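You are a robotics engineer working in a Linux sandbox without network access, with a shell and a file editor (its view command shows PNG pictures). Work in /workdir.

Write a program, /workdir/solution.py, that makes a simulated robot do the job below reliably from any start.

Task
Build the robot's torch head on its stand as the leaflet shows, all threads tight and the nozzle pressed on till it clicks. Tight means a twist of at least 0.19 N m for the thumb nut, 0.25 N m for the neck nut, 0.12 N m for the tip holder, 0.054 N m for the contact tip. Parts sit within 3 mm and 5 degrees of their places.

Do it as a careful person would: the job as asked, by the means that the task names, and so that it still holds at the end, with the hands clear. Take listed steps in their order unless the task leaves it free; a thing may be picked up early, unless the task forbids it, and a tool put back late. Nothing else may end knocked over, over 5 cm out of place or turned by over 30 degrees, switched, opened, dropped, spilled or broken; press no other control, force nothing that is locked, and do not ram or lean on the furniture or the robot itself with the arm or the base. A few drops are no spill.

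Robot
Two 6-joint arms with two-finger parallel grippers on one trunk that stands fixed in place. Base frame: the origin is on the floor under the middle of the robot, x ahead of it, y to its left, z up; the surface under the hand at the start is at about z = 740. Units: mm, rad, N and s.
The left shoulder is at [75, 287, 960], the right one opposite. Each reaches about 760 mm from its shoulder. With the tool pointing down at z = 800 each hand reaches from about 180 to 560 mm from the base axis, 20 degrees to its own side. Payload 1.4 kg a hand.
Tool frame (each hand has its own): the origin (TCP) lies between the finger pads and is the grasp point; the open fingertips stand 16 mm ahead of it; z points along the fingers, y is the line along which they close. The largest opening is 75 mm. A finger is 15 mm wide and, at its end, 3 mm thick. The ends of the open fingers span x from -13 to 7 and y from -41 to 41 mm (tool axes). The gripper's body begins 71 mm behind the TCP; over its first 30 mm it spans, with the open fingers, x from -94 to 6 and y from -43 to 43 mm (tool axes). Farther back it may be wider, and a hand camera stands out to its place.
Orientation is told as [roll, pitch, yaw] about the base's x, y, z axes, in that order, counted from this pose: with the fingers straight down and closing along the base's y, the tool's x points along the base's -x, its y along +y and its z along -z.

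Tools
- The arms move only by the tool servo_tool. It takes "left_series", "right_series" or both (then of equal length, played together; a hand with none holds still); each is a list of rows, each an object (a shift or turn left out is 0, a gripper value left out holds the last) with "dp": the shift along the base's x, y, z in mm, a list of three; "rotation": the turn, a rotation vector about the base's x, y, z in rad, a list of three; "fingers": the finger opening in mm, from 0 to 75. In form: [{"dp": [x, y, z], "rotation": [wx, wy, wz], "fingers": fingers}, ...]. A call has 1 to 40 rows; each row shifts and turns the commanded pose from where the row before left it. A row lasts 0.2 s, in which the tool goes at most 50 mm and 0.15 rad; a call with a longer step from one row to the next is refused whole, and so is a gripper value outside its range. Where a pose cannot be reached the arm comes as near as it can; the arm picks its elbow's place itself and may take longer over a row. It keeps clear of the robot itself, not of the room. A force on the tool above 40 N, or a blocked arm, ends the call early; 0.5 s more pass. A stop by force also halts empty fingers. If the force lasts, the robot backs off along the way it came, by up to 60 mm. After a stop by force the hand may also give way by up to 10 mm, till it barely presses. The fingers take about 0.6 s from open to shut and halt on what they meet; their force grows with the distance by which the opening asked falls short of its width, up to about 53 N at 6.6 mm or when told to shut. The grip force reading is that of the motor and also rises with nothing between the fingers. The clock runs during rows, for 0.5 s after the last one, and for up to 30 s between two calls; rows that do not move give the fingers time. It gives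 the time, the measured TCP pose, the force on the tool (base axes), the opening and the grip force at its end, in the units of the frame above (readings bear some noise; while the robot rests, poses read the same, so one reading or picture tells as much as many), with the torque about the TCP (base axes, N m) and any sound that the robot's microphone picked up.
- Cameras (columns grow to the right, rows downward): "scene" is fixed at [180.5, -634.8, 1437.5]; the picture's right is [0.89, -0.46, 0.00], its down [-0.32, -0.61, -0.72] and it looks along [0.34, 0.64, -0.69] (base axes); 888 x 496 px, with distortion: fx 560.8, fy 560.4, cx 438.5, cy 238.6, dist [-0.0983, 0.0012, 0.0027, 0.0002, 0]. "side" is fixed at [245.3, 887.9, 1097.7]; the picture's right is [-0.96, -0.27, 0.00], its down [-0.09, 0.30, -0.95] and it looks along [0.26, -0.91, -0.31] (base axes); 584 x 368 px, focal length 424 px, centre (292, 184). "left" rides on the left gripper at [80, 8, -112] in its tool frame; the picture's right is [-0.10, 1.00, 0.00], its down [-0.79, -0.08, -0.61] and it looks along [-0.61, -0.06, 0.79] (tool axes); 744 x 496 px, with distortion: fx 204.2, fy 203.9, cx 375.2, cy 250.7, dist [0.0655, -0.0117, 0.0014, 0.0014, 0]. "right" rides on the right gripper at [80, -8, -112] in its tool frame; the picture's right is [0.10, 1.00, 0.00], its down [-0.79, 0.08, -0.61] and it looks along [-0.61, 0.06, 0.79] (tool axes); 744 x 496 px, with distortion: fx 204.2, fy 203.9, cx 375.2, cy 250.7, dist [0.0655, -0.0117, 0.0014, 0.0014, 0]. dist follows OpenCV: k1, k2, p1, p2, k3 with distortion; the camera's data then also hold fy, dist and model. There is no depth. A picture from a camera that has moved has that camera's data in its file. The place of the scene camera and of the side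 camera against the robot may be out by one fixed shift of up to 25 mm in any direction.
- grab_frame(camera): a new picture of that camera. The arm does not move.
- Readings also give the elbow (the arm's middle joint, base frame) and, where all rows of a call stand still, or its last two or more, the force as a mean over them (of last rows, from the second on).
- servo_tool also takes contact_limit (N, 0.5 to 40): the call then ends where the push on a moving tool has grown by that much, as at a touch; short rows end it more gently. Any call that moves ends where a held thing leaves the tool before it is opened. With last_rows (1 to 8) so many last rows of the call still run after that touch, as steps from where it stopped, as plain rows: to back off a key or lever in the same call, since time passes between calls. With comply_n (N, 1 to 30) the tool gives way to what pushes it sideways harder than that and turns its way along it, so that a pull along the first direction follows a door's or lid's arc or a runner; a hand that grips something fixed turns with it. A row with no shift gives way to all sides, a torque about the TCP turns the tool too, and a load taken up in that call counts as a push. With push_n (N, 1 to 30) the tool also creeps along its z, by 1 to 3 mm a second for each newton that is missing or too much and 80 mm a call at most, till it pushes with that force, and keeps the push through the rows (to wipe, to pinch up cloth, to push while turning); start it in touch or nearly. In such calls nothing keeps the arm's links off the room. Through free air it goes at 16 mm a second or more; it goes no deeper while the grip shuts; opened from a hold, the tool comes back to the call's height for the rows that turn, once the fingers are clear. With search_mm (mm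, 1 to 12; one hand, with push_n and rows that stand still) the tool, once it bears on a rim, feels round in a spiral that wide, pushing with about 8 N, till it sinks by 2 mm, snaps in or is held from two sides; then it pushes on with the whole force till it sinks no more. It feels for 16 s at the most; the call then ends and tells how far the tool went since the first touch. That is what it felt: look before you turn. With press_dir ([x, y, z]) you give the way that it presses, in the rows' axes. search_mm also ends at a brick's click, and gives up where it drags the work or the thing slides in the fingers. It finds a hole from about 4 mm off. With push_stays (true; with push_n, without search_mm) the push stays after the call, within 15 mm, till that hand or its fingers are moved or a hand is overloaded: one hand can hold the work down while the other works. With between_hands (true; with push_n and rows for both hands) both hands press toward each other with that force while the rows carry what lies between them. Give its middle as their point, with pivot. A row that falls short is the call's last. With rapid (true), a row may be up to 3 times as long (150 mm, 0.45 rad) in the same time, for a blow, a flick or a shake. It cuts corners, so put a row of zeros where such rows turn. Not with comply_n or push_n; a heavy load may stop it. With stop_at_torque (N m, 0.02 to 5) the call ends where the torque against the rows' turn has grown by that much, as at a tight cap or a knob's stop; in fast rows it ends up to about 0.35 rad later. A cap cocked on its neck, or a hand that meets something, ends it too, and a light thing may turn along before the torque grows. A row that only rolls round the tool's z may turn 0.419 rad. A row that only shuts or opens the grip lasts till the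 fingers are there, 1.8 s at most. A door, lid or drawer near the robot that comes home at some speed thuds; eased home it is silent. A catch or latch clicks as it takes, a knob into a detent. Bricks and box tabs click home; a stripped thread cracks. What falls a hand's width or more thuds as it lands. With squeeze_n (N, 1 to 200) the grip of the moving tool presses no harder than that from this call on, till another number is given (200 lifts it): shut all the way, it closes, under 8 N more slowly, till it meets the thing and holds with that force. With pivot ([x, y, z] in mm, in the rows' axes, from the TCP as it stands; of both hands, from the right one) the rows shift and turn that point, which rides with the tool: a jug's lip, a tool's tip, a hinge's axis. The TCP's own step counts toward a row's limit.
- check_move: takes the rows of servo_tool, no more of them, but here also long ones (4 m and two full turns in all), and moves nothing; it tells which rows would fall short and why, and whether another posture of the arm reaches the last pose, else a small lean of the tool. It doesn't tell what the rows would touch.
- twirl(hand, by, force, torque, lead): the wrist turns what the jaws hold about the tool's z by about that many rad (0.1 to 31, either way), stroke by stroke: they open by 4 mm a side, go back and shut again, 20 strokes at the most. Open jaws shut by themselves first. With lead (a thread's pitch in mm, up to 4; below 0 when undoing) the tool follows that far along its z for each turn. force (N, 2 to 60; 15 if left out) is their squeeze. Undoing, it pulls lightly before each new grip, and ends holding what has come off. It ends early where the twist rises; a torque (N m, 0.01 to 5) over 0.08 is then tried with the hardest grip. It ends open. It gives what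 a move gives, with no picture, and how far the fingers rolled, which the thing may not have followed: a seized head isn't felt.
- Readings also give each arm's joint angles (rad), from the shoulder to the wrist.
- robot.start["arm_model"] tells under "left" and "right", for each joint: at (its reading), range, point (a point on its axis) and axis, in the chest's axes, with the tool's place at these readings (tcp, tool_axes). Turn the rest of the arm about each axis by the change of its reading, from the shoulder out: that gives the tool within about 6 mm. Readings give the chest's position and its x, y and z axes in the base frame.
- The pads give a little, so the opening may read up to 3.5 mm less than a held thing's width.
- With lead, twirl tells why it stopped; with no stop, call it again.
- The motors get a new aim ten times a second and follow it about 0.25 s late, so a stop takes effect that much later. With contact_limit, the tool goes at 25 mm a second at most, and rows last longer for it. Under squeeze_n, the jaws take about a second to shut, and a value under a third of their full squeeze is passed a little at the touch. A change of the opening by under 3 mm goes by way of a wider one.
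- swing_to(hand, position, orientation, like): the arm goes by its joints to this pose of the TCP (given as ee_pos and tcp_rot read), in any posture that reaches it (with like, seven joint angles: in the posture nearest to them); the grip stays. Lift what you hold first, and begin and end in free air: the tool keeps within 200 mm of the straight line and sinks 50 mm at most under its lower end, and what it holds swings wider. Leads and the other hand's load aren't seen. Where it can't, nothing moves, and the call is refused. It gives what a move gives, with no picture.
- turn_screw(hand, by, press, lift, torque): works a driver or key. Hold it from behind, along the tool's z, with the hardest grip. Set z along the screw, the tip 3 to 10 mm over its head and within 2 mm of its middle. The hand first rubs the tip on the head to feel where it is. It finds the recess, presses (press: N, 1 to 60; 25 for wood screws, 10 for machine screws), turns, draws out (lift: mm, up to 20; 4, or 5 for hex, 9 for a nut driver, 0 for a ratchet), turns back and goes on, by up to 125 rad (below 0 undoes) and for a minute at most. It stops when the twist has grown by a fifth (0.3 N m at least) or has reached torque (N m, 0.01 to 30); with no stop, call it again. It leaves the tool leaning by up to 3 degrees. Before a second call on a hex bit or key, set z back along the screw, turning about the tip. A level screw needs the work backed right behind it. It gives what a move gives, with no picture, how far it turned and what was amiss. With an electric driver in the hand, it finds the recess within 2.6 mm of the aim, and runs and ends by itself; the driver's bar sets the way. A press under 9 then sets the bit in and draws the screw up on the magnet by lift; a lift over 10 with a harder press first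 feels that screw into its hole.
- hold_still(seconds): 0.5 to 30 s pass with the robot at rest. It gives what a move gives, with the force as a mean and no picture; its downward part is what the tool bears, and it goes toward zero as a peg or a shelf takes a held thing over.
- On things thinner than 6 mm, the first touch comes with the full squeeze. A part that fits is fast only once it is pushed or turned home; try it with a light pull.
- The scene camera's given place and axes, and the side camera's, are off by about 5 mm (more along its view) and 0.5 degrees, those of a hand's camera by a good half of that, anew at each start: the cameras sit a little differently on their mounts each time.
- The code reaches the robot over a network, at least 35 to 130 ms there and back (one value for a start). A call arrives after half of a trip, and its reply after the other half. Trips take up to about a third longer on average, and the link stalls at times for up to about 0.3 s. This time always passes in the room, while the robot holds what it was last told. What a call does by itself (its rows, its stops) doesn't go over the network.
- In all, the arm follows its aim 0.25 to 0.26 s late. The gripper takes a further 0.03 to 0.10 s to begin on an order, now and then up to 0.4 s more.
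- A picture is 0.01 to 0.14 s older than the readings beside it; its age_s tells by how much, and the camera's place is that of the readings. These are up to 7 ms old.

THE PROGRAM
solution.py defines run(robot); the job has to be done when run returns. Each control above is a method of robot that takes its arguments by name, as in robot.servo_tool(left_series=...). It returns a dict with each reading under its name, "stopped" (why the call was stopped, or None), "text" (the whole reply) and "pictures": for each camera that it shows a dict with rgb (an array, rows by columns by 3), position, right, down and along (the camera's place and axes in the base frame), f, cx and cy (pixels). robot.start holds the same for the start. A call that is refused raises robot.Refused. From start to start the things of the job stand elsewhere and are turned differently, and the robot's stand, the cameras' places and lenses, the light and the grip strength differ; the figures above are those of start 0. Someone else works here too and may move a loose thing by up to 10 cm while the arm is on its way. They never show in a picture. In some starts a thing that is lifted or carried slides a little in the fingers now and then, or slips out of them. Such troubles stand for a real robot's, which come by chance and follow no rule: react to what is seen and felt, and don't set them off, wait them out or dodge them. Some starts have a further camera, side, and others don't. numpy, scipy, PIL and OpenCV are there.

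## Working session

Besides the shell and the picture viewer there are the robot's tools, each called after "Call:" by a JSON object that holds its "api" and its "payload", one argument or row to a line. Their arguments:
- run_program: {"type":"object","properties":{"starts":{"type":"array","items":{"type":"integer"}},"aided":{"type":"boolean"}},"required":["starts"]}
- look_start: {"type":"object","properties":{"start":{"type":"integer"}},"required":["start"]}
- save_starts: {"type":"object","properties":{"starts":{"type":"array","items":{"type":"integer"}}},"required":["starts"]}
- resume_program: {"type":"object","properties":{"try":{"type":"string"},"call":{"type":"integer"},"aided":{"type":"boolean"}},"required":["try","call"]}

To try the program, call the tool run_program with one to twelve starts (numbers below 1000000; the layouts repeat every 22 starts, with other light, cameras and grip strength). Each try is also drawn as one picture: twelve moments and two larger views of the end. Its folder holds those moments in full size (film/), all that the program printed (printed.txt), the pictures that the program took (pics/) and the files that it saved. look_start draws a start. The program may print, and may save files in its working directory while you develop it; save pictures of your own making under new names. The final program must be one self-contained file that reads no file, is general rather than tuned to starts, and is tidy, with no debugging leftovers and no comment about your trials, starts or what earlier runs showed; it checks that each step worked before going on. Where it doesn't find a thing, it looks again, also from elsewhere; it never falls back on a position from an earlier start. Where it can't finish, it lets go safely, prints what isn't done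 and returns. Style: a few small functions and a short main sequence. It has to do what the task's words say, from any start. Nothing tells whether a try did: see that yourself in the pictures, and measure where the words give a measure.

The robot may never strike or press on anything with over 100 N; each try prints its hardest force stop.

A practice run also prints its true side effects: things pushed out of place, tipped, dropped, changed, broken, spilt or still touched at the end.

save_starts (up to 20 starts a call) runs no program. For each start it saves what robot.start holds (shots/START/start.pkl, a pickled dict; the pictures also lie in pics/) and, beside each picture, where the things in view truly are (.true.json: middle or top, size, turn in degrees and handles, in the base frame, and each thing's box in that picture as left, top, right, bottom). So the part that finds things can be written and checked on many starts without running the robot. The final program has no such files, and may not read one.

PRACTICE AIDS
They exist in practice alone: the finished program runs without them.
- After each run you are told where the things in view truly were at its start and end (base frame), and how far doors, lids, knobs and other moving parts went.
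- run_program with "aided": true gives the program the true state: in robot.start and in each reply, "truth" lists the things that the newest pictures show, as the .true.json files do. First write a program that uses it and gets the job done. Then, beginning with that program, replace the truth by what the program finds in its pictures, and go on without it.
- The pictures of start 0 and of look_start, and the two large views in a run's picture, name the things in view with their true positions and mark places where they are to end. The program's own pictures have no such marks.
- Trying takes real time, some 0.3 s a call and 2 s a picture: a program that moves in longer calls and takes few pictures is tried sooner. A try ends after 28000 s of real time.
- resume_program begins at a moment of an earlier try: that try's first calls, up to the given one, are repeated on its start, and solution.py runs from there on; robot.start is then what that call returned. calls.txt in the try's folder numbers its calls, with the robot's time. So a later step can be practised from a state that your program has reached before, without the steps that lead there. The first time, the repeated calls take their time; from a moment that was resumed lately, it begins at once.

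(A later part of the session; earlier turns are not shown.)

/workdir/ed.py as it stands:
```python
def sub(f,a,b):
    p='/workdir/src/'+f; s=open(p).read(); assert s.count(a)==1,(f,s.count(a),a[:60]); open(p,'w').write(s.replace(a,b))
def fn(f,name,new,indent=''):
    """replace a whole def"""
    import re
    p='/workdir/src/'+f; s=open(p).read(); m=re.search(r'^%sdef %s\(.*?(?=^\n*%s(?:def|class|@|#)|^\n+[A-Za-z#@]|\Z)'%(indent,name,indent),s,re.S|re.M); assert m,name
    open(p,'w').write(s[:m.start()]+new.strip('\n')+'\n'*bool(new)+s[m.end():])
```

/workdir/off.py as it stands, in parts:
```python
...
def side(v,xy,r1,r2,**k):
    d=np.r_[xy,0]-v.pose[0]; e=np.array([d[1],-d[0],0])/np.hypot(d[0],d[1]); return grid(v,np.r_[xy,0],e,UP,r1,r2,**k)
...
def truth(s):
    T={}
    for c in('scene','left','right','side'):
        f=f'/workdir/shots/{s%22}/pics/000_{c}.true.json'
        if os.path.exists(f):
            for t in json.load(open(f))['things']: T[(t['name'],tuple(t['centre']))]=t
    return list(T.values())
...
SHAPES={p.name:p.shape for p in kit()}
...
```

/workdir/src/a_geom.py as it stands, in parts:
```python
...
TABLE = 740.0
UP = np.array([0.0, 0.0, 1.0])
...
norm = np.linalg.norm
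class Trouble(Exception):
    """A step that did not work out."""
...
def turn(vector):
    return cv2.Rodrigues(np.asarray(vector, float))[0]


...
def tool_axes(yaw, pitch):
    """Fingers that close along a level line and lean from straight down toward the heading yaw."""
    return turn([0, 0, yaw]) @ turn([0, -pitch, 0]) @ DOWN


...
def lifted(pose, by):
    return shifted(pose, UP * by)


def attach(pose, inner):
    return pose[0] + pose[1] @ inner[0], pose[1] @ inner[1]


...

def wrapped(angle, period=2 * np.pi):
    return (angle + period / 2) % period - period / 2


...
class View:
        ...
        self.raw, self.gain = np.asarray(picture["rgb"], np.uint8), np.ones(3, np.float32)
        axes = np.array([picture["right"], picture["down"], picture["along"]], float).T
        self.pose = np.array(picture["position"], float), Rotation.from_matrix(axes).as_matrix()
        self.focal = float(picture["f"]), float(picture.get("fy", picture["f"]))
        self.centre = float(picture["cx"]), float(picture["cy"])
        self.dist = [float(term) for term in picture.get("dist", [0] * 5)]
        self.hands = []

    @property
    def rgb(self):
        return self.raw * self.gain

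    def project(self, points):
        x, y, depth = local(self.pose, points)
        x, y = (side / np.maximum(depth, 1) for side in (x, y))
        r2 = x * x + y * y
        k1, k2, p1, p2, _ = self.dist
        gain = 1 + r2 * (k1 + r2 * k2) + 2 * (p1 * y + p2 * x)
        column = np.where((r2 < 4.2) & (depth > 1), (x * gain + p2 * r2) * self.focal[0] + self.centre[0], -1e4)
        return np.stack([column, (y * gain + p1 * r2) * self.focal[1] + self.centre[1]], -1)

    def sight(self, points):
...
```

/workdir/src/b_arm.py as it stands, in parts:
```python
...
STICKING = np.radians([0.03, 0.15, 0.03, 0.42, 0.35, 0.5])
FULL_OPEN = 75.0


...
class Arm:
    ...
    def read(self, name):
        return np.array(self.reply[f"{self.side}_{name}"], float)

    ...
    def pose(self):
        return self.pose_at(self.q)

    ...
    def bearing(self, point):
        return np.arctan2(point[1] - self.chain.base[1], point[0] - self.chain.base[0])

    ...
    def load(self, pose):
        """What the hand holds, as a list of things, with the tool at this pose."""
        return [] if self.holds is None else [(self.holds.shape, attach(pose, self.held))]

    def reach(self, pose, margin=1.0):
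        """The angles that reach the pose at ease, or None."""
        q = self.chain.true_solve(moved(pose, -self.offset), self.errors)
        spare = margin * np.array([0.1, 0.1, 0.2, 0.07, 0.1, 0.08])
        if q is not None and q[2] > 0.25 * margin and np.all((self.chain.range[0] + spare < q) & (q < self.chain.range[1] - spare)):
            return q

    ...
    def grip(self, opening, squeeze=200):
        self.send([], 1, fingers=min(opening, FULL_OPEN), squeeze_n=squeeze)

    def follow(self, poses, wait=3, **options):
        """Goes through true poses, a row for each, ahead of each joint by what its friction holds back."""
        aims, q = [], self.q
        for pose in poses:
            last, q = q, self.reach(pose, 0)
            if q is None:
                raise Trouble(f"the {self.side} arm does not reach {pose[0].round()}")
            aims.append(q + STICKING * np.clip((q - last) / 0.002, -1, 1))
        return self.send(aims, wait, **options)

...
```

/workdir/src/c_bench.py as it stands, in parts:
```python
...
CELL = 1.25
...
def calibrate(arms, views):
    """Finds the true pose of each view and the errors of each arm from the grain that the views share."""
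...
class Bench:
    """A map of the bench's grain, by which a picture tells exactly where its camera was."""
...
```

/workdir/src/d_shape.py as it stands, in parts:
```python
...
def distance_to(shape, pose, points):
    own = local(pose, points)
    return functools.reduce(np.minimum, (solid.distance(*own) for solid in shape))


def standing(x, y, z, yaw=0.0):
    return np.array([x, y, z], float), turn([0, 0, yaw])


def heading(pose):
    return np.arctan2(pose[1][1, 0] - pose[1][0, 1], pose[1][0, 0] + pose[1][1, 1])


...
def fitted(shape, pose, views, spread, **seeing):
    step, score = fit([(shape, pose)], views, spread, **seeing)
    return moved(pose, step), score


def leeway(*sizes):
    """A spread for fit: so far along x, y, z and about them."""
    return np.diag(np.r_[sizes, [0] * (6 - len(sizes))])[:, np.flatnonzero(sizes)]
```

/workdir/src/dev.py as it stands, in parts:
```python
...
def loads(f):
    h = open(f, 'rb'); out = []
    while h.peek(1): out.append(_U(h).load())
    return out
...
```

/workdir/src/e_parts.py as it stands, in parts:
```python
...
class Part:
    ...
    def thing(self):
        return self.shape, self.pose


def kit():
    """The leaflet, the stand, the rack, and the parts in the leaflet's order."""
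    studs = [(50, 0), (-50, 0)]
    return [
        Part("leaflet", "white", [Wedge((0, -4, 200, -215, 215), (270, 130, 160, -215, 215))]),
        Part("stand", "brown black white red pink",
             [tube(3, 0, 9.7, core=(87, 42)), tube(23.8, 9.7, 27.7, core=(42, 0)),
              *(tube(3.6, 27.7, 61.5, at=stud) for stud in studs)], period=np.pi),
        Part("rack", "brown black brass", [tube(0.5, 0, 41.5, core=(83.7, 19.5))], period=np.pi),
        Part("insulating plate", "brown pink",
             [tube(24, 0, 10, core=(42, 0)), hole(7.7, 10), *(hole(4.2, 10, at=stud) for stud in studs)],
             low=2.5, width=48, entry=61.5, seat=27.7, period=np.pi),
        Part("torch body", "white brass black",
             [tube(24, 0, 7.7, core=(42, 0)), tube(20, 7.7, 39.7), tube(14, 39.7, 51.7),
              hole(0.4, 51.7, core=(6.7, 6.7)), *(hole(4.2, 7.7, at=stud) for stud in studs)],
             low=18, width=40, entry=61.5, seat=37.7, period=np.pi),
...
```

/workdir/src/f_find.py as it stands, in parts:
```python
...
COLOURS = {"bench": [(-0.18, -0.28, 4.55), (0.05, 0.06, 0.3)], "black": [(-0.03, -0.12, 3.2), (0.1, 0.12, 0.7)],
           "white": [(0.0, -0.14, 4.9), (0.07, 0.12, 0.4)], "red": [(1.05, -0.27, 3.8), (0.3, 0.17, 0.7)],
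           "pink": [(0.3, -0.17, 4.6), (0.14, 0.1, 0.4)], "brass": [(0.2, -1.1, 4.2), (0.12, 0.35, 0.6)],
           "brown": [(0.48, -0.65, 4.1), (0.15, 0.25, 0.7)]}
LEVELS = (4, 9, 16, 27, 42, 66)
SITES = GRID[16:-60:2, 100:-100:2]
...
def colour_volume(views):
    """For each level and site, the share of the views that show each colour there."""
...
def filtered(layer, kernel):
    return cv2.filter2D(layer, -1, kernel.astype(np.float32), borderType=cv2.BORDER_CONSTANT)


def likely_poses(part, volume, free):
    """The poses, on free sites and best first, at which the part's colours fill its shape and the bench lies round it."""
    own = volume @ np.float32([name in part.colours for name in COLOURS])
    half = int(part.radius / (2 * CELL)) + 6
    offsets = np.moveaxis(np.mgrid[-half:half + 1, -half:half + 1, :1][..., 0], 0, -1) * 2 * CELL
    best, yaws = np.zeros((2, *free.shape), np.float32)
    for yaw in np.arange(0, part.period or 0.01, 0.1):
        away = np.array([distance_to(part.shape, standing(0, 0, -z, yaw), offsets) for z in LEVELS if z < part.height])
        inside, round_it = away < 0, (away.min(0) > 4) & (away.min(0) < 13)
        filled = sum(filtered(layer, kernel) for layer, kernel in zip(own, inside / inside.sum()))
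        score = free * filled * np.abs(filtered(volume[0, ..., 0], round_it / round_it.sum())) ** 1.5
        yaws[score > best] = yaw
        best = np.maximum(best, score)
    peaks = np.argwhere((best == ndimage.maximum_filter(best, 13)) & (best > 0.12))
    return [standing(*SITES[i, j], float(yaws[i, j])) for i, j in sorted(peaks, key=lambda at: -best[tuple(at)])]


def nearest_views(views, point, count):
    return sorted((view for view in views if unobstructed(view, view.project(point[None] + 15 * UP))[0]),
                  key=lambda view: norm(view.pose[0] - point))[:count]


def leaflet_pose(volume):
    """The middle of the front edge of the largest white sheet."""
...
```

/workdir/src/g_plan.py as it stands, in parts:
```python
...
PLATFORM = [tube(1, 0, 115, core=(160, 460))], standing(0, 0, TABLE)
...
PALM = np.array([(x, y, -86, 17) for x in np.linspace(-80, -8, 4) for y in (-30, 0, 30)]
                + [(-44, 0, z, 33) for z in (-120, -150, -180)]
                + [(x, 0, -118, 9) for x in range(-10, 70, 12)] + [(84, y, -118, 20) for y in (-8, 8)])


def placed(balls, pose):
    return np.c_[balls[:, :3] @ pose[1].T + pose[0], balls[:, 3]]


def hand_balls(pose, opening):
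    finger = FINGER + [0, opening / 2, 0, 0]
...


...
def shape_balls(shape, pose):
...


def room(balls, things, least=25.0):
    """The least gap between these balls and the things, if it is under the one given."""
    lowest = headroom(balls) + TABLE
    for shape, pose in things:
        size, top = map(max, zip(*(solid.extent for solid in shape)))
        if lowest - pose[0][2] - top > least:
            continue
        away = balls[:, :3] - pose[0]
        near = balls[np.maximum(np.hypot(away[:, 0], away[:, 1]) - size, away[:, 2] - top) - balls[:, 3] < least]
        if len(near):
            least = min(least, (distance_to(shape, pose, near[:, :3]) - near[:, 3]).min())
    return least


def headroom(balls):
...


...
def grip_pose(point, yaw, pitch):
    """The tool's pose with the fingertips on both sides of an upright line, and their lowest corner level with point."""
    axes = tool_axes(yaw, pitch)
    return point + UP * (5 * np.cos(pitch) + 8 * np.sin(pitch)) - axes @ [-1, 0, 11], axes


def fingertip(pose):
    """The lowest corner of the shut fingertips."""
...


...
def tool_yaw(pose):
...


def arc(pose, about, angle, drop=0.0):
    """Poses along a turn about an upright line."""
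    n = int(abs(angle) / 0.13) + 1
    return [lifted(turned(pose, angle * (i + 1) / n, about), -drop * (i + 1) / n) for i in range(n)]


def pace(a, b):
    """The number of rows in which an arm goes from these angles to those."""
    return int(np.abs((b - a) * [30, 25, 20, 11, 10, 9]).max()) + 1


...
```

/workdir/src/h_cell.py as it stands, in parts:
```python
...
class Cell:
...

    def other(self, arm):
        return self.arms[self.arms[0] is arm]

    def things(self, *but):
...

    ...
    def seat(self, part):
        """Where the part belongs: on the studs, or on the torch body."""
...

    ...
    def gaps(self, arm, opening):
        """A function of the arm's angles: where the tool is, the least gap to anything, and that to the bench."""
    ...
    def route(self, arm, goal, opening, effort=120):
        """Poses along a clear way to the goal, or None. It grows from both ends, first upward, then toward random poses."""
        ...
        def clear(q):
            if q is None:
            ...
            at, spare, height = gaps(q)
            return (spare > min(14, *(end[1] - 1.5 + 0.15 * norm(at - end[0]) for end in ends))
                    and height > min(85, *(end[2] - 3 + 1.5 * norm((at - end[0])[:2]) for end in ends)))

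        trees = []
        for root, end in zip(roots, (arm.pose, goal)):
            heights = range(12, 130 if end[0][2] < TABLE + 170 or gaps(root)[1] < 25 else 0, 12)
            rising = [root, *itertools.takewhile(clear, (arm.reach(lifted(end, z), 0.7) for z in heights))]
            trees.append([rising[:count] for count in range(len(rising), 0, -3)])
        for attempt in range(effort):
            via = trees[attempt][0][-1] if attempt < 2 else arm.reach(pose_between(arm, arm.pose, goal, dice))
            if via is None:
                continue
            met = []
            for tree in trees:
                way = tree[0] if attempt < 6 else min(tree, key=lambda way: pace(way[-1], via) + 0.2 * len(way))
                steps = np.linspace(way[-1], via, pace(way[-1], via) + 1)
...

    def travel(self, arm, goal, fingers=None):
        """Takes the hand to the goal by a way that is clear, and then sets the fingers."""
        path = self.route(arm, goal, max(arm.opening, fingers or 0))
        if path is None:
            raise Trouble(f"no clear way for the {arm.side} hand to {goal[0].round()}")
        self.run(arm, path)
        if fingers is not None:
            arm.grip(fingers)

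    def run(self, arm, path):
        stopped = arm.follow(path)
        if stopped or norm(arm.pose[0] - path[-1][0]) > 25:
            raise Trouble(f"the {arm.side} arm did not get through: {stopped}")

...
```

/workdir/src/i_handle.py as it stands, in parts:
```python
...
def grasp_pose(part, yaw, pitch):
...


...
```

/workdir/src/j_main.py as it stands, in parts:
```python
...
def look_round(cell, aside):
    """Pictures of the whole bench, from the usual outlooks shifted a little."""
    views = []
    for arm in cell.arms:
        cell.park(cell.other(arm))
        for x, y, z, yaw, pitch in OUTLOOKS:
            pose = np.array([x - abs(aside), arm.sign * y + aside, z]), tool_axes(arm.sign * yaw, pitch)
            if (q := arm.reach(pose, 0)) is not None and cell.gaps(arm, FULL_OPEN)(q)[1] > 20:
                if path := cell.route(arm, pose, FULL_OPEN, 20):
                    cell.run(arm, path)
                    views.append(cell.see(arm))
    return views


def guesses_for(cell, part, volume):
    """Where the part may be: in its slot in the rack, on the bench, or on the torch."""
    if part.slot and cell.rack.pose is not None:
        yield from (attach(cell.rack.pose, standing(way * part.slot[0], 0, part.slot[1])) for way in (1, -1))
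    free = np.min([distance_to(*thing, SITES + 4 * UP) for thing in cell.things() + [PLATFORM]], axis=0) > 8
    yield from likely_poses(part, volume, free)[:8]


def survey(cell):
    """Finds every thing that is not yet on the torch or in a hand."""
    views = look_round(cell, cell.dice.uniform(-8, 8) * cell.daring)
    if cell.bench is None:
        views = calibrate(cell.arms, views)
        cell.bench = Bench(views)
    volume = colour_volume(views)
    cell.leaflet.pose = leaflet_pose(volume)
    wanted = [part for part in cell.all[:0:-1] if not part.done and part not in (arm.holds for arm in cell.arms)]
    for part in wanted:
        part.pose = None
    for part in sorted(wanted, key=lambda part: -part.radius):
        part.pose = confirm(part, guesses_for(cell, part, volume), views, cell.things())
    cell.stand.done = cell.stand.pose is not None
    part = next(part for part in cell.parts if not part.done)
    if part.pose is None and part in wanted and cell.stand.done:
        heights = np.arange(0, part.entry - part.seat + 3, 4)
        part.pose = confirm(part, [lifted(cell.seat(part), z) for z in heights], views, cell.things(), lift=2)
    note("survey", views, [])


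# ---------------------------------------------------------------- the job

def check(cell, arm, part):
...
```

```bash
cd /workdir; for f in runs/04[46]_*/log.txt; do grep -H -B3 -A1 -e "left the fingers" -e thud $f | grep -v -e confirm | sed 's/  */ /g; s/runs.//; s/.log.txt//' | cut -c1-170; done; grep -n -A4 -B4 "left the tool" runs/046_start10[18]/log.txt | head -0
```

```text
044_start67- 532 1054 opening 15.6 54.6
044_start67- 533 1055 #138 spot 0.51 [-1.61 -0.89 0. ] [ 0. 0. -0.] [(0.65,)]
044_start67- 534 1057 !! stopped in row 11 (left hand): the force on the tool passed its limit at 42 N (the reading 
044_start67: 534 1057 TROUBLE the torch neck has left the fingers
044_start71- 1113 2371 sink 0.0 e [ 3.6 2.8 -6.6] [ 1.1 -1. 0. ] cmd [-5.2 -3.6 -5.9] F [3.3 3.3 5.3] 8.8
044_start71- 1115 2374 #280 gauge 0.51 [0.37 0.01 0.15] [-0. 0. 0.] [(0.68, [0.9, -0.6, 0.5], 0.62), (0.0,)]
044_start71- 1115 2374 blocked e [ 3.4 3.6 -4.2] [ 1.1 -1.1 -0. ] cmd [-5.2 -3.6 -5.9] F [3.3 3.3 5.3] 8.8
044_start71: 1119 2397 !! ['heard: thud']
044_start71- 1121 2402 screw left 0.65 -0.41 2.5
--
044_start71- 1131 2427 #283 measure 0.42 [ 0. 0. -14.55] [0. 0. 0.] [(0.32, [0.7, -0.1, 1.3], 0.31)]
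044_start71- 1136 2450 !! stopped in row 14 (left hand): the torque grew by the amount asked; the commanded pose is 
044_start71- 1136 2450 stroke 2.5 17.3 22.3 -0.07 [ 2.3 -0.1 5.1] 1.7
044_start71: 1137 2452 !! ['heard: thud']
044_start71- 1139 2457 #284 measure 0.3 [ 0. 0. -14.67] [0. 0. 0.] [(0.45, [1.3, 1.5, 1.4], 0.3)]
044_start73- 55 189 at grasp [ 0.08 -0.02 0.47]
044_start73- 56 190 opening 45.7 51.0
044_start73- 57 191 #22 spot 0.67 [0.16 0.41 0. ] [0. 0. 0.1] [(0.83,)]
044_start73: 59 195 !! stopped in row 16 (left hand): the held thing left the tool; the commanded pose is now the ['heard: thud']
044_start73: 59 195 TROUBLE the insulating plate has left the fingers
--
044_start73- 644 1307 !! stopped in row 5 (left hand): the force on the tool passed its limit at 40 N (the readings 
044_start73- 644 1307 TROUBLE the left arm did not get through: stopped in row 5 (left hand): the force on the tool passed its limit at 40 N (the readings are from after 
044_start73- 645 1310 !! stopped in row 12 (left hand): the force on the tool passed its limit at 40 N (the reading 
044_start73: 645 1310 TROUBLE the torch neck has left the fingers
046_start101- 109 318 opening 39.5 55.8
046_start101- 110 320 #33 spot 0.69 [0.08 0.11 0. ] [ 0. 0. -0.] [(0.68,)]
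046_start101- 111 321 !! stopped in row 11 (left hand): the held thing left the tool; the commanded pose is now the 
046_start101: 111 321 TROUBLE the torch body has left the fingers
--
046_start101- 1317 2507 at grasp [-0.48 0.93 0.09]
046_start101- 1318 2507 opening 22.1 56.2
046_start101- 1319 2508 #362 spot 0.54 [ 0.6 -0.01 0. ] [0. 0. 0.] [(0.52,)]
046_start101: 1321 2513 !! stopped in row 20 (left hand): the held thing left the tool; the commanded pose is now the ['heard: thud']
046_start101: 1321 2513 TROUBLE the insulator sleeve has left the fingers
046_start108- 109 350 opening 45.9 56.9
046_start108- 110 352 #44 spot 0.71 [2.5 0.28 0. ] [0. 0. 0.1] [(0.56,)]
046_start108- 112 355 !! stopped in row 8 (left hand): the held thing left the tool; the commanded pose is now the 
046_start108: 112 355 TROUBLE the insulating plate has left the fingers
```

```bash
cd /workdir; cat > t41.py <<'E'
exec(open('off.py').read())
def say(*a): pass
def note(*a,**k): pass
C=load('runs/046_start98/st_6.pkl')['cell']; L,R=C.arms; p=C.parts[6]
S=loads('runs/046_start98/shots.pkl'); v=S[131][1]; L.q=v.q; L.offset*=0
p.pose=lifted(C.seat(p),5.5); R.q=R.reach((np.array([230.0,-530,990]),tool_axes(-0.9,0.1)))
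L.q=L.reach(lifted(L.pose,p.pose[0][2]+p.height+12-fingertip(L.pose)[2]),0)
print(L.pose[0],tool_yaw(L.pose),np.arccos(-L.pose[1][2,2]))
goal=lifted(grasp_pose(p,-0.54,0.35),p.height-p.low+10)
path=C.route(L,goal,p.width+16); g=C.gaps(L,p.width+16)
print(len(path))
for i,t in enumerate(path):
    q=L.reach(t,0)
    if i%3==0 or i>len(path)-12: print(i,t[0].round(),np.degrees(q).round(),np.round(g(q)[1:]))
# layout 16 nut
C=load('runs/046_start104/st_2.pkl')['cell']; L,R=C.arms; p=C.parts[3] if C.parts[3].pose[0][0]>700 else C.parts[2]
print(p.pose[0],C.leaflet.pose[0],heading(C.leaflet.pose),L.errors[12:17])
for pitch in (0.75,0.85,0.92,0.97):
    t=grasp_pose(p,L.bearing(p.pose[0]),pitch); qs=[L.reach(lifted(t,z),0) for z in(0,23)]
    print(pitch,[None if q is None else np.degrees(q[2]).round() for q in qs],room(hand_balls(t,44),C.things(p)),headroom(placed(PALM,t)))
E
python3 t41.py
```

```text
[478.47 648.74 872.27] 0.6320171346709277 0.7037251119379819
61
0 [478. 649. 884.] [41. 38. 69. 31. -3. -3.] [ 25. 127.]
3 [478. 649. 920.] [41. 36. 64. 38. -3. -3.] [ 25. 163.]
6 [478. 649. 956.] [41. 35. 57. 45. -3. -3.] [ 25. 199.]
9 [478. 649. 992.] [41. 35. 48. 54. -3. -3.] [ 25. 226.]
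12 [478. 649. 992.] [41. 35. 48. 54. -3. -3.] [ 25. 226.]
15 [508. 603. 992.] [35. 36. 46. 57. -3. -3.] [ 25. 225.]
18 [533. 555. 991.] [30. 37. 45. 59. -3. -3.] [ 25. 225.]
21 [552. 505. 990.] [24. 38. 43. 62. -3. -2.] [ 25. 224.]
24 [566. 454. 990.] [18. 38. 41. 65. -3. -2.] [ 25. 224.]
27 [574. 402. 990.] [12. 39. 39. 68. -3. -2.] [ 25. 223.]
30 [577. 349. 990.] [ 7. 40. 37. 70. -3. -2.] [ 25. 222.]
33 [575. 298. 989.] [ 1. 41. 35. 73. -3. -1.] [ 25. 222.]
36 [567. 247. 990.] [-5. 42. 33. 76. -3. -1.] [ 25. 221.]
39 [554. 198. 990.] [-10.  43.  31.  79.  -3.  -1.] [ 25. 221.]
42 [536. 150. 990.] [-16.  43.  29.  82.  -3.  -0.] [ 25. 220.]
45 [514. 106. 990.] [-22.  44.  27.  84.  -3.  -0.] [ 25. 219.]
48 [487.  64. 991.] [-28.  45.  25.  87.  -3.   0.] [ 25. 219.]
50 [477.  51. 991.] [-29.  45.  25.  88.  -3.   0.] [ 25. 218.]
51 [477.  51. 979.] [-29.  44.  31.  84.  -3.   0.] [ 25. 220.]
52 [477.  51. 967.] [-29.  42.  35.  80.  -3.   0.] [ 25. 210.]
53 [477.  51. 955.] [-29.  42.  40.  77.  -3.   0.] [ 25. 198.]
54 [477.  51. 943.] [-29.  41.  43.  74.  -3.   0.] [ 25. 186.]
55 [477.  51. 931.] [-29.  41.  46.  71.  -3.   0.] [ 25. 174.]
56 [477.  51. 919.] [-29.  41.  49.  68.  -3.   0.] [ 22. 162.]
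57 [477.  51. 907.] [-29.  41.  52.  65.  -3.   0.] [ 20. 150.]
58 [477.  51. 895.] [-29.  41.  54.  63.  -3.   0.] [ 18. 138.]
59 [477.  51. 883.] [-29.  41.  56.  60.  -3.   0.] [ 18. 126.]
60 [477.  51. 871.] [-29.  42.  58.  58.  -3.   0.] [ 13. 114.]
[776.05 186.89 740.  ] [ 725. -135.  740.] -0.08018501847982407 [-0.74 -1.21 -2.5  -0.   -0.01]
0.75 [None, None] 25.0 31.560123907295292
0.85 [None, None] 25.0 16.589150352785055
0.92 [None, None] 25.0 5.918576247423857
0.97 [None, None] 25.0 -1.7660627515732585
```

```bash
cd /workdir; cat > t42.py <<'E'
exec(open('off.py').read())
for d in sorted(glob.glob('runs/04[46]_*')):
    s=int(d.split('start')[1]); T=[t for t in truth(s) if t['name'] in SHAPES and t['name'] not in('leaflet',)]
    C=load(d+'/st_1.pkl')['cell']; A=[];B=[]
    for p in C.parts[1:]:
        if p.pose is None: continue
        c=[np.array(t['centre'][:2]) for t in T if t['name']==p.name]
        if c:
            c=min(c,key=lambda c:norm(c-p.pose[0][:2]))
            if norm(c-p.pose[0][:2])<55: A.append(c); B.append(p.pose[0][:2])
    A,B=(np.array(x)@[1,1j] for x in(A,B)); k=np.vdot(A-A.mean(),B-B.mean())/np.vdot(A-A.mean(),A-A.mean())
    res=B-B.mean()-k*(A-A.mean()); f=lambda z:B.mean()+k*(z-A.mean())-z
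    print(s,'scale %.4f rot %.2f'%(abs(k),np.degrees(np.angle(k))),'res %.1f'%np.abs(res).std(),'at bases',np.round(f(60+300j)),np.round(f(60-300j)),'base err',[a.errors[12:15].round(1) for a in C.arms],'j',np.degrees(C.arms[0].errors[:6]).round(1), 'chest',C.arms[0].chain.base.round())
E
python3 t42.py
```

```text
66 scale 1.0020 rot -1.74 res 0.2 at bases (13-1j) (-5-2j) base err [array([-0.8,  3.8,  1.1]), array([ 0.8, -3.8,  0.8])] j [-1.6  0.8 -0.6 -3.2 -0.8  3.5] chest [ 60. 300. 919.]
67 scale 1.0002 rot -0.97 res 0.1 at bases (5+1j) (-6+1j) base err [array([-0.6, -2.5,  0.5]), array([ 0.6,  2.5, -0.2])] j [-1.6  0.8 -0.4 -1.2  2.2 -2.2] chest [ 60. 300. 919.]
68 scale 0.9995 rot -0.19 res 0.1 at bases (6+1j) (4+1j) base err [array([-0.2, -0.2, -0.2]), array([0.2, 0.2, 0.4])] j [-0.5  0.6  0.  -1.5  1.3  1.1] chest [ 60. 300. 919.]
69 scale 1.0006 rot -0.19 res 0.2 at bases (-5+3j) (-7+2j) base err [array([-0.2,  2.7,  0.4]), array([ 0.2, -2.7, -0.3])] j [-0.1  0.5  0.3  0.4  0.1  1.3] chest [ 60. 300. 919.]
70 scale 1.0009 rot 1.66 res 0.2 at bases (-13+2j) (5+1j) base err [array([ 0.5, -0.1, -2. ]), array([-0.5,  0.1,  1.1])] j [ 1.   0.9 -0.6  3.7  1.7 -1.4] chest [ 60. 300. 919.]
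71 scale 1.0016 rot -1.95 res 0.2 at bases (12-2j) (-8-2j) base err [array([-0.8,  2.4,  1.6]), array([ 0.8, -2.4, -1. ])] j [-2.   0.6 -0.3 -3.  -0.8  2.7] chest [ 60. 300. 919.]
72 scale 1.0009 rot 1.56 res 0.2 at bases (-10+0j) (7-0j) base err [array([ 0.8,  1. , -1.4]), array([-0.8, -1. ,  1.5])] j [ 1.6  0.8 -0.1  2.3 -0.6 -2.1] chest [ 60. 300. 919.]
73 scale 1.0011 rot 0.54 res 0.2 at bases (-8-2j) (-3-3j) base err [array([0.3, 0.6, 0.2]), array([-0.3, -0.6,  0.1])] j [ 0.6  0.3  0.   1.6 -0.2  3.1] chest [ 60. 300. 919.]
100 scale 1.0006 rot -0.88 res 0.2 at bases (2+1j) (-7+1j) base err [array([-0.5, -0.8,  1.2]), array([ 0.5,  0.8, -1.6])] j [-1.3  0.7  0.3 -1.4  1.7  1.8] chest [ 60. 300. 919.]
101 scale 1.0018 rot 0.72 res 0.2 at bases (-10+4j) (-2+3j) base err [array([ 0.2,  1.8, -0.3]), array([-0.2, -1.8,  1.5])] j [ 1.2  0.7 -0.1  2.2 -1.4 -3.2] chest [ 60. 300. 919.]
102 scale 1.0061 rot 1.76 res 0.2 at bases (8+2j) (27-1j) base err [array([0.6, 2.7, 4.3]), array([-0.6, -2.7, -1.7])] j [ 1.5  0.5  0.4 -3.   0.7  1.5] chest [ 60. 300. 919.]
103 scale 0.9993 rot -0.11 res 0.2 at bases (-5-0j) (-6+0j) base err [array([0.1, 1.5, 1.1]), array([-0.1, -1.5, -0.9])] j [ 0.2  0.7  0.3  0.6 -1.   0.8] chest [ 60. 300. 919.]
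104 scale 1.0026 rot -2.05 res 0.2 at bases (25-2j) (3-3j) base err [array([-0.7, -1.2, -2.5]), array([0.7, 1.2, 3. ])] j [-2.   0.8 -1.8 -4.   0.6 -0.8] chest [ 60. 300. 919.]
105 scale 0.9986 rot 0.49 res 0.1 at bases (-1+0j) (4+1j) base err [array([ 0.2, -1.2, -0.4]), array([-0.2,  1.2,  0.7])] j [ 0.7  0.   0.1  0.1 -0.6 -3.4] chest [ 60. 300. 919.]
107 scale 1.0019 rot -2.02 res 0.1 at bases (19-2j) (-2-2j) base err [array([-0.9, -0.8,  0.7]), array([0.9, 0.8, 0.4])] j [-2.3  0.9 -0.8 -4.   0.3 -0.1] chest [ 60. 300. 919.]
108 scale 1.0006 rot -0.58 res 0.2 at bases (-1+0j) (-7-0j) base err [array([-0.2,  1.2,  1.6]), array([ 0.2, -1.2, -0.6])] j [-0.3  0.5  0.1 -0.3 -1.1  0.1] chest [ 60. 300. 919.]
96 scale 0.9996 rot 0.52 res 0.2 at bases (-3+0j) (2+0j) base err [array([0.2, 2.3, 0.5]), array([-0.2, -2.3,  0.6])] j [ 0.6  0.2 -0.1  0.6 -0.7  1.9] chest [ 60. 300. 919.]
97 scale 1.0038 rot -0.61 res 0.3 at bases (-10+3j) (-17+1j) base err [array([-0.2, -0.4,  1.3]), array([ 0.2,  0.4, -1.1])] j [-0.8  1.   0.1  1.7  0.9 -3. ] chest [ 60. 300. 919.]
98 scale 1.0022 rot -0.47 res 0.2 at bases (-8+3j) (-13+2j) base err [array([-0.5, -0.2,  0.6]), array([ 0.5,  0.2, -0.8])] j [-1.2  0.2 -0.3  1.6  2.3 -0.5] chest [ 60. 300. 919.]
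99 scale 0.9992 rot 0.06 res 0.2 at bases (8-1j) (8-0j) base err [array([-0. ,  0.8,  0.7]), array([ 0. , -0.8,  0.1])] j [ 0.1  1.1 -0.  -2.  -0.2  1.7] chest [ 60. 300. 919.]
```

```bash
cd /workdir; rm -rf src_old3; cp -r src src_old3
python3 - <<'E'
exec(open('ed.py').read())
# ---- geometry
sub('a_geom.py','''def wrapped(''','''def tilted(pose):
    return pose[1][2, 2] < 0.95


def wrapped(''')
# ---- pacing
sub('b_arm.py','''            aims.append(q + STICKING * np.clip((q - last) / 0.002, -1, 1))
''','''            rows = int(abs(q[3] - last[3]) / WRIST_PACE) + 1
            aims += list(np.linspace(last, q, rows + 1)[1:] + STICKING * np.clip((q - last) / 0.002, -1, 1))
''')
sub('b_arm.py','''"""Goes through true poses, a row for each, ahead of each joint by what its friction holds back."""''','''"""Goes through true poses, ahead of each joint by what its friction holds back."""''')
sub('b_arm.py','FULL_OPEN = 75.0\n','WRIST_PACE = 0.065      # per row; a faster wrist trails behind the other joints\nFULL_OPEN = 75.0\n')
sub('g_plan.py','[30, 25, 20, 11, 10, 9]','[30, 25, 20, 1 / WRIST_PACE, 10, 9]')
# ---- camera model, lying things in room
sub('g_plan.py','''+ [(x, 0, -118, 9) for x in range(-10, 70, 12)] + [(84, y, -118, 20) for y in (-8, 8)])''',
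'''+ [(x, 0, -118, 9) for x in range(-10, 70, 12)]
                + [(x, y, z, 10) for x, z in ((83, -110), (92, -117), (85, -126), (76, -119)) for y in (-14, 0, 14)])''')
sub('g_plan.py','''        if lowest - pose[0][2] - top > least:''','''        if tilted(pose):
            size = top = np.hypot(size, top)
        if lowest - pose[0][2] - top > least:''')
sub('g_plan.py','UP * (5 * np.cos(pitch) + 8 * np.sin(pitch))','UP * (5 * np.cos(pitch) + max(8 * np.sin(pitch), -4 * np.sin(pitch)))')
sub('g_plan.py','''def arc(''','''def tool_pitch(pose):
    return np.arctan2(-pose[1][2, 0], -pose[1][2, 2])


def arc(''')
# ---- parts
sub('e_parts.py','''    @property
    def squeeze(self):''','''    @property
    def top(self):
        return shape_balls(*self.thing)[:, 2].max()

    @property
    def squeeze(self):''')
sub('e_parts.py','''        return self.shape, self.pose

''','''        return self.shape, self.pose

    def at(self, height, x=0, pose=None):
        """The point at this height of the part's own."""
        return attach(pose or self.pose, standing(x, 0, height))[0]

    def rests(self):
        """The poses, with its middle over the origin, in which a round part can lie on its side."""
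        outline = np.vstack([np.c_[side * (solid.radii + solid.core[0]), solid.heights]
                             for solid in self.shape for side in (1, -1)])
        hull, middle = ConvexHull(outline), np.array([0, self.height / 2])
        for (a, b), (ny, nz, depth) in zip(outline[hull.simplices], hull.equations):
            share = (middle - a) @ (b - a) / norm(b - a) ** 2
            if self.period < np.pi and ny < -0.5 and -0.15 < share < 1.15:
                axes = turn([np.arctan2(-ny, -nz), 0, 0])
                yield np.array([0, -axes[1, 2] * self.height / 2, -depth]), axes

''')
# ---- finder
fn('f_find.py','likely_poses','''
def likely_poses(part, rest, volume, free, count):
    """Poses for the part at this rest, best first: at the free sites where its colours fill its shape and the bench lies round it."""
    own = volume @ np.float32([name in part.colours for name in COLOURS])
    size = np.hypot(part.radius, part.height / 2) if tilted(rest) else part.radius
    half = int(size / (2 * CELL)) + 6
    offsets = np.moveaxis(np.mgrid[-half:half + 1, -half:half + 1, :1][..., 0], 0, -1) * 2 * CELL
    yaws = np.arange(0, 2 * np.pi, min(7 / size, 0.4)) if tilted(rest) else np.arange(0, part.period or 0.01, 0.1)
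    scores = np.zeros((len(yaws), *free.shape), np.float32)
    for score, yaw in zip(scores, yaws):
        away = np.array([distance_to(part.shape, attach(standing(0, 0, -z, yaw), rest), offsets) for z in LEVELS])
        inside, round_it = away < 0, (away[:2].min(0) > 4) & (away[:2].min(0) < 13) & (away.min(0) > 4)
        filled = sum(filtered(layer, kernel) for layer, kernel in zip(own, inside / inside.sum()) if kernel.any())
        score += free * filled * np.abs(filtered(volume[0, ..., 0], round_it / round_it.sum())) ** 1.5
    best = scores.max(0)
    peaks = sorted(np.argwhere((best == ndimage.maximum_filter(best, 13)) & (best > 0.12)), key=lambda at: -best[tuple(at)])
    return [attach(standing(*SITES[i, j], yaws[k]), rest) for i, j in peaks[:count]
            for k in np.flatnonzero(scores[:, i, j] >= best[i, j] * (0.8 if tilted(rest) else 1))]
''')
fn('f_find.py','confirm','''
def pose_leeway(part, pose, slack, lift=0.0):
    """A spread for a part that rests on something level."""
    swing = 0.9 / part.height if tilted(pose) else 0.012 * bool(part.period)
    return leeway(slack, slack, lift, 0, 0, slack * swing)


def confirm(part, guesses, views, others, enough):
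    """Of these poses, corrected, the first whose edges show well enough in the pictures, else the best; or None."""
    best, least = None, 0.48
    for guess in guesses:
        if near := nearest_views(views, guess[0], 5):
            spread = pose_leeway(part, guess, 2.5, 1.5 * (guess[0][2] > TABLE + 25))
            pose, score = fitted(part.shape, guess, near, spread, others=others)
            say("confirm", part.name, pose[0], heading(pose), np.arccos(pose[1][2, 2].clip(-1, 1)), score)
            if score > least and norm(part.at(part.height / 2, pose=pose) - part.at(part.height / 2, pose=guess)) < 10:
                best, least = pose, score
        if least > enough:
            break
    return best
''')
# ---- cell
sub('h_cell.py','''            trees.append([rising[:count] for count in range(len(rising), 0, -3)])''','''            pause = 2 * len(trees)
            trees.append([rising[:count] + [rising[count - 1]] * pause for count in range(len(rising), 0, -3)])''')
fn('h_cell.py','travel','''
    def travel(self, arm, goal, fingers=None):
        """Takes the hand to the goal by a way that is clear. Fingers open before it and narrow after it."""
        opening = max(arm.opening, min(fingers or 0, FULL_OPEN))
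        path = self.route(arm, goal, opening)
        if path is None:
            raise Trouble(f"no clear way for the {arm.side} hand to {goal[0].round()}")
        if opening > arm.opening + 1:
            arm.grip(opening)
        self.run(arm, path)
        if fingers is not None and fingers < opening - 1:
            arm.grip(fingers)
''','    ')
sub('h_cell.py','(q := arm.reach(pose, 0)) is not None and cell.gaps','(q := arm.reach(pose, 0.5)) is not None and cell.gaps')
fn('h_cell.py','guesses_for','''
def guesses_for(cell, part, before, volume):
    """Where the part may be: where it was, in its slot in the rack, upright on the bench, on the torch, or on its side."""
    if before is not None:
        yield before
    if part.slot and cell.rack.pose is not None:
        yield from (attach(cell.rack.pose, standing(way * part.slot[0], 0, part.slot[1])) for way in (1, -1))
    free = np.min([distance_to(*thing, SITES + 4 * UP) for thing in cell.things() + [PLATFORM]], axis=0) > 5
    yield from likely_poses(part, standing(0, 0, 0), volume, free, 8)
    if part is cell.next_part and cell.stand.done:
        yield from (lifted(cell.seat(part), z) for z in np.arange(0, part.entry - part.seat + 3, 4))
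    for rest in part.rests():
        yield from likely_poses(part, rest, volume, free, 2)
''')
fn('h_cell.py','survey','''
def survey(cell):
    """Finds every thing that is not yet on the torch or in a hand; the one that was being handled last, and most carefully."""
    views = look_round(cell, cell.dice.uniform(-8, 8) * cell.daring)
    if cell.bench is None:
        views = calibrate(cell.arms, views)
        cell.bench = Bench(views)
    find_all(cell, views)
    note("survey", views, [])


def find_all(cell, views):
    volume = colour_volume(views)
    cell.leaflet.pose = leaflet_pose(volume)
    before = {part: part.pose for part in cell.all[:0:-1] if not part.done and part not in (arm.holds for arm in cell.arms)}
    handled = cell.next_part if cell.stand.done else None
    for part in before:
        part.pose = None
    for part in sorted(before, key=lambda part: (part is handled, -part.radius)):
        guesses = guesses_for(cell, part, before[part], volume)
        part.pose = confirm(part, guesses, views, cell.things(), enough=1 if part is handled else 0.55)
    cell.stand.done = cell.stand.pose is not None
''')
sub('h_cell.py','''    def other(self, arm):''','''    @property
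    def next_part(self):
        return next(part for part in self.parts if not part.done)

    def other(self, arm):''')
E
python3 - <<'E'
exec(open('/workdir/off.py').read())
for p in kit()[3:]:
    print(p.name,[(round(np.degrees(np.arccos(r[1][2,2]))),r[0].round(1).tolist()) for r in p.rests()])
E
```

```text
insulating plate []
torch body []
thumb nut [(90, [0.0, 8.8, 11.8]), (62, [0.0, 7.7, 6.6])]
thumb nut [(90, [0.0, 8.8, 11.8]), (62, [0.0, 7.7, 6.6])]
rubber boot [(90, [0.0, 14.8, 25.3])]
torch neck [(94, [0.0, 43.9, 13.6])]
neck nut [(90, [0.0, 9.2, 18.7])]
wire liner [(87, [0.0, 24.0, 2.0])]
insulator sleeve [(104, [0.0, 6.6, 14.6])]
tip holder [(90, [0.0, 17.8, 8.2])]
gas diffuser [(90, [0.0, 5.6, 9.9])]
contact tip [(90, [0.0, 15.5, 4.8])]
gas nozzle [(90, [0.0, 36.9, 14.2])]Traceback (most recent call last):
  File "<stdin>", line 114, in <module>
  File "<string>", line 2, in sub
AssertionError: ('h_cell.py', 0, '(q := arm.reach(pose, 0)) is not None and cell.gaps')
```

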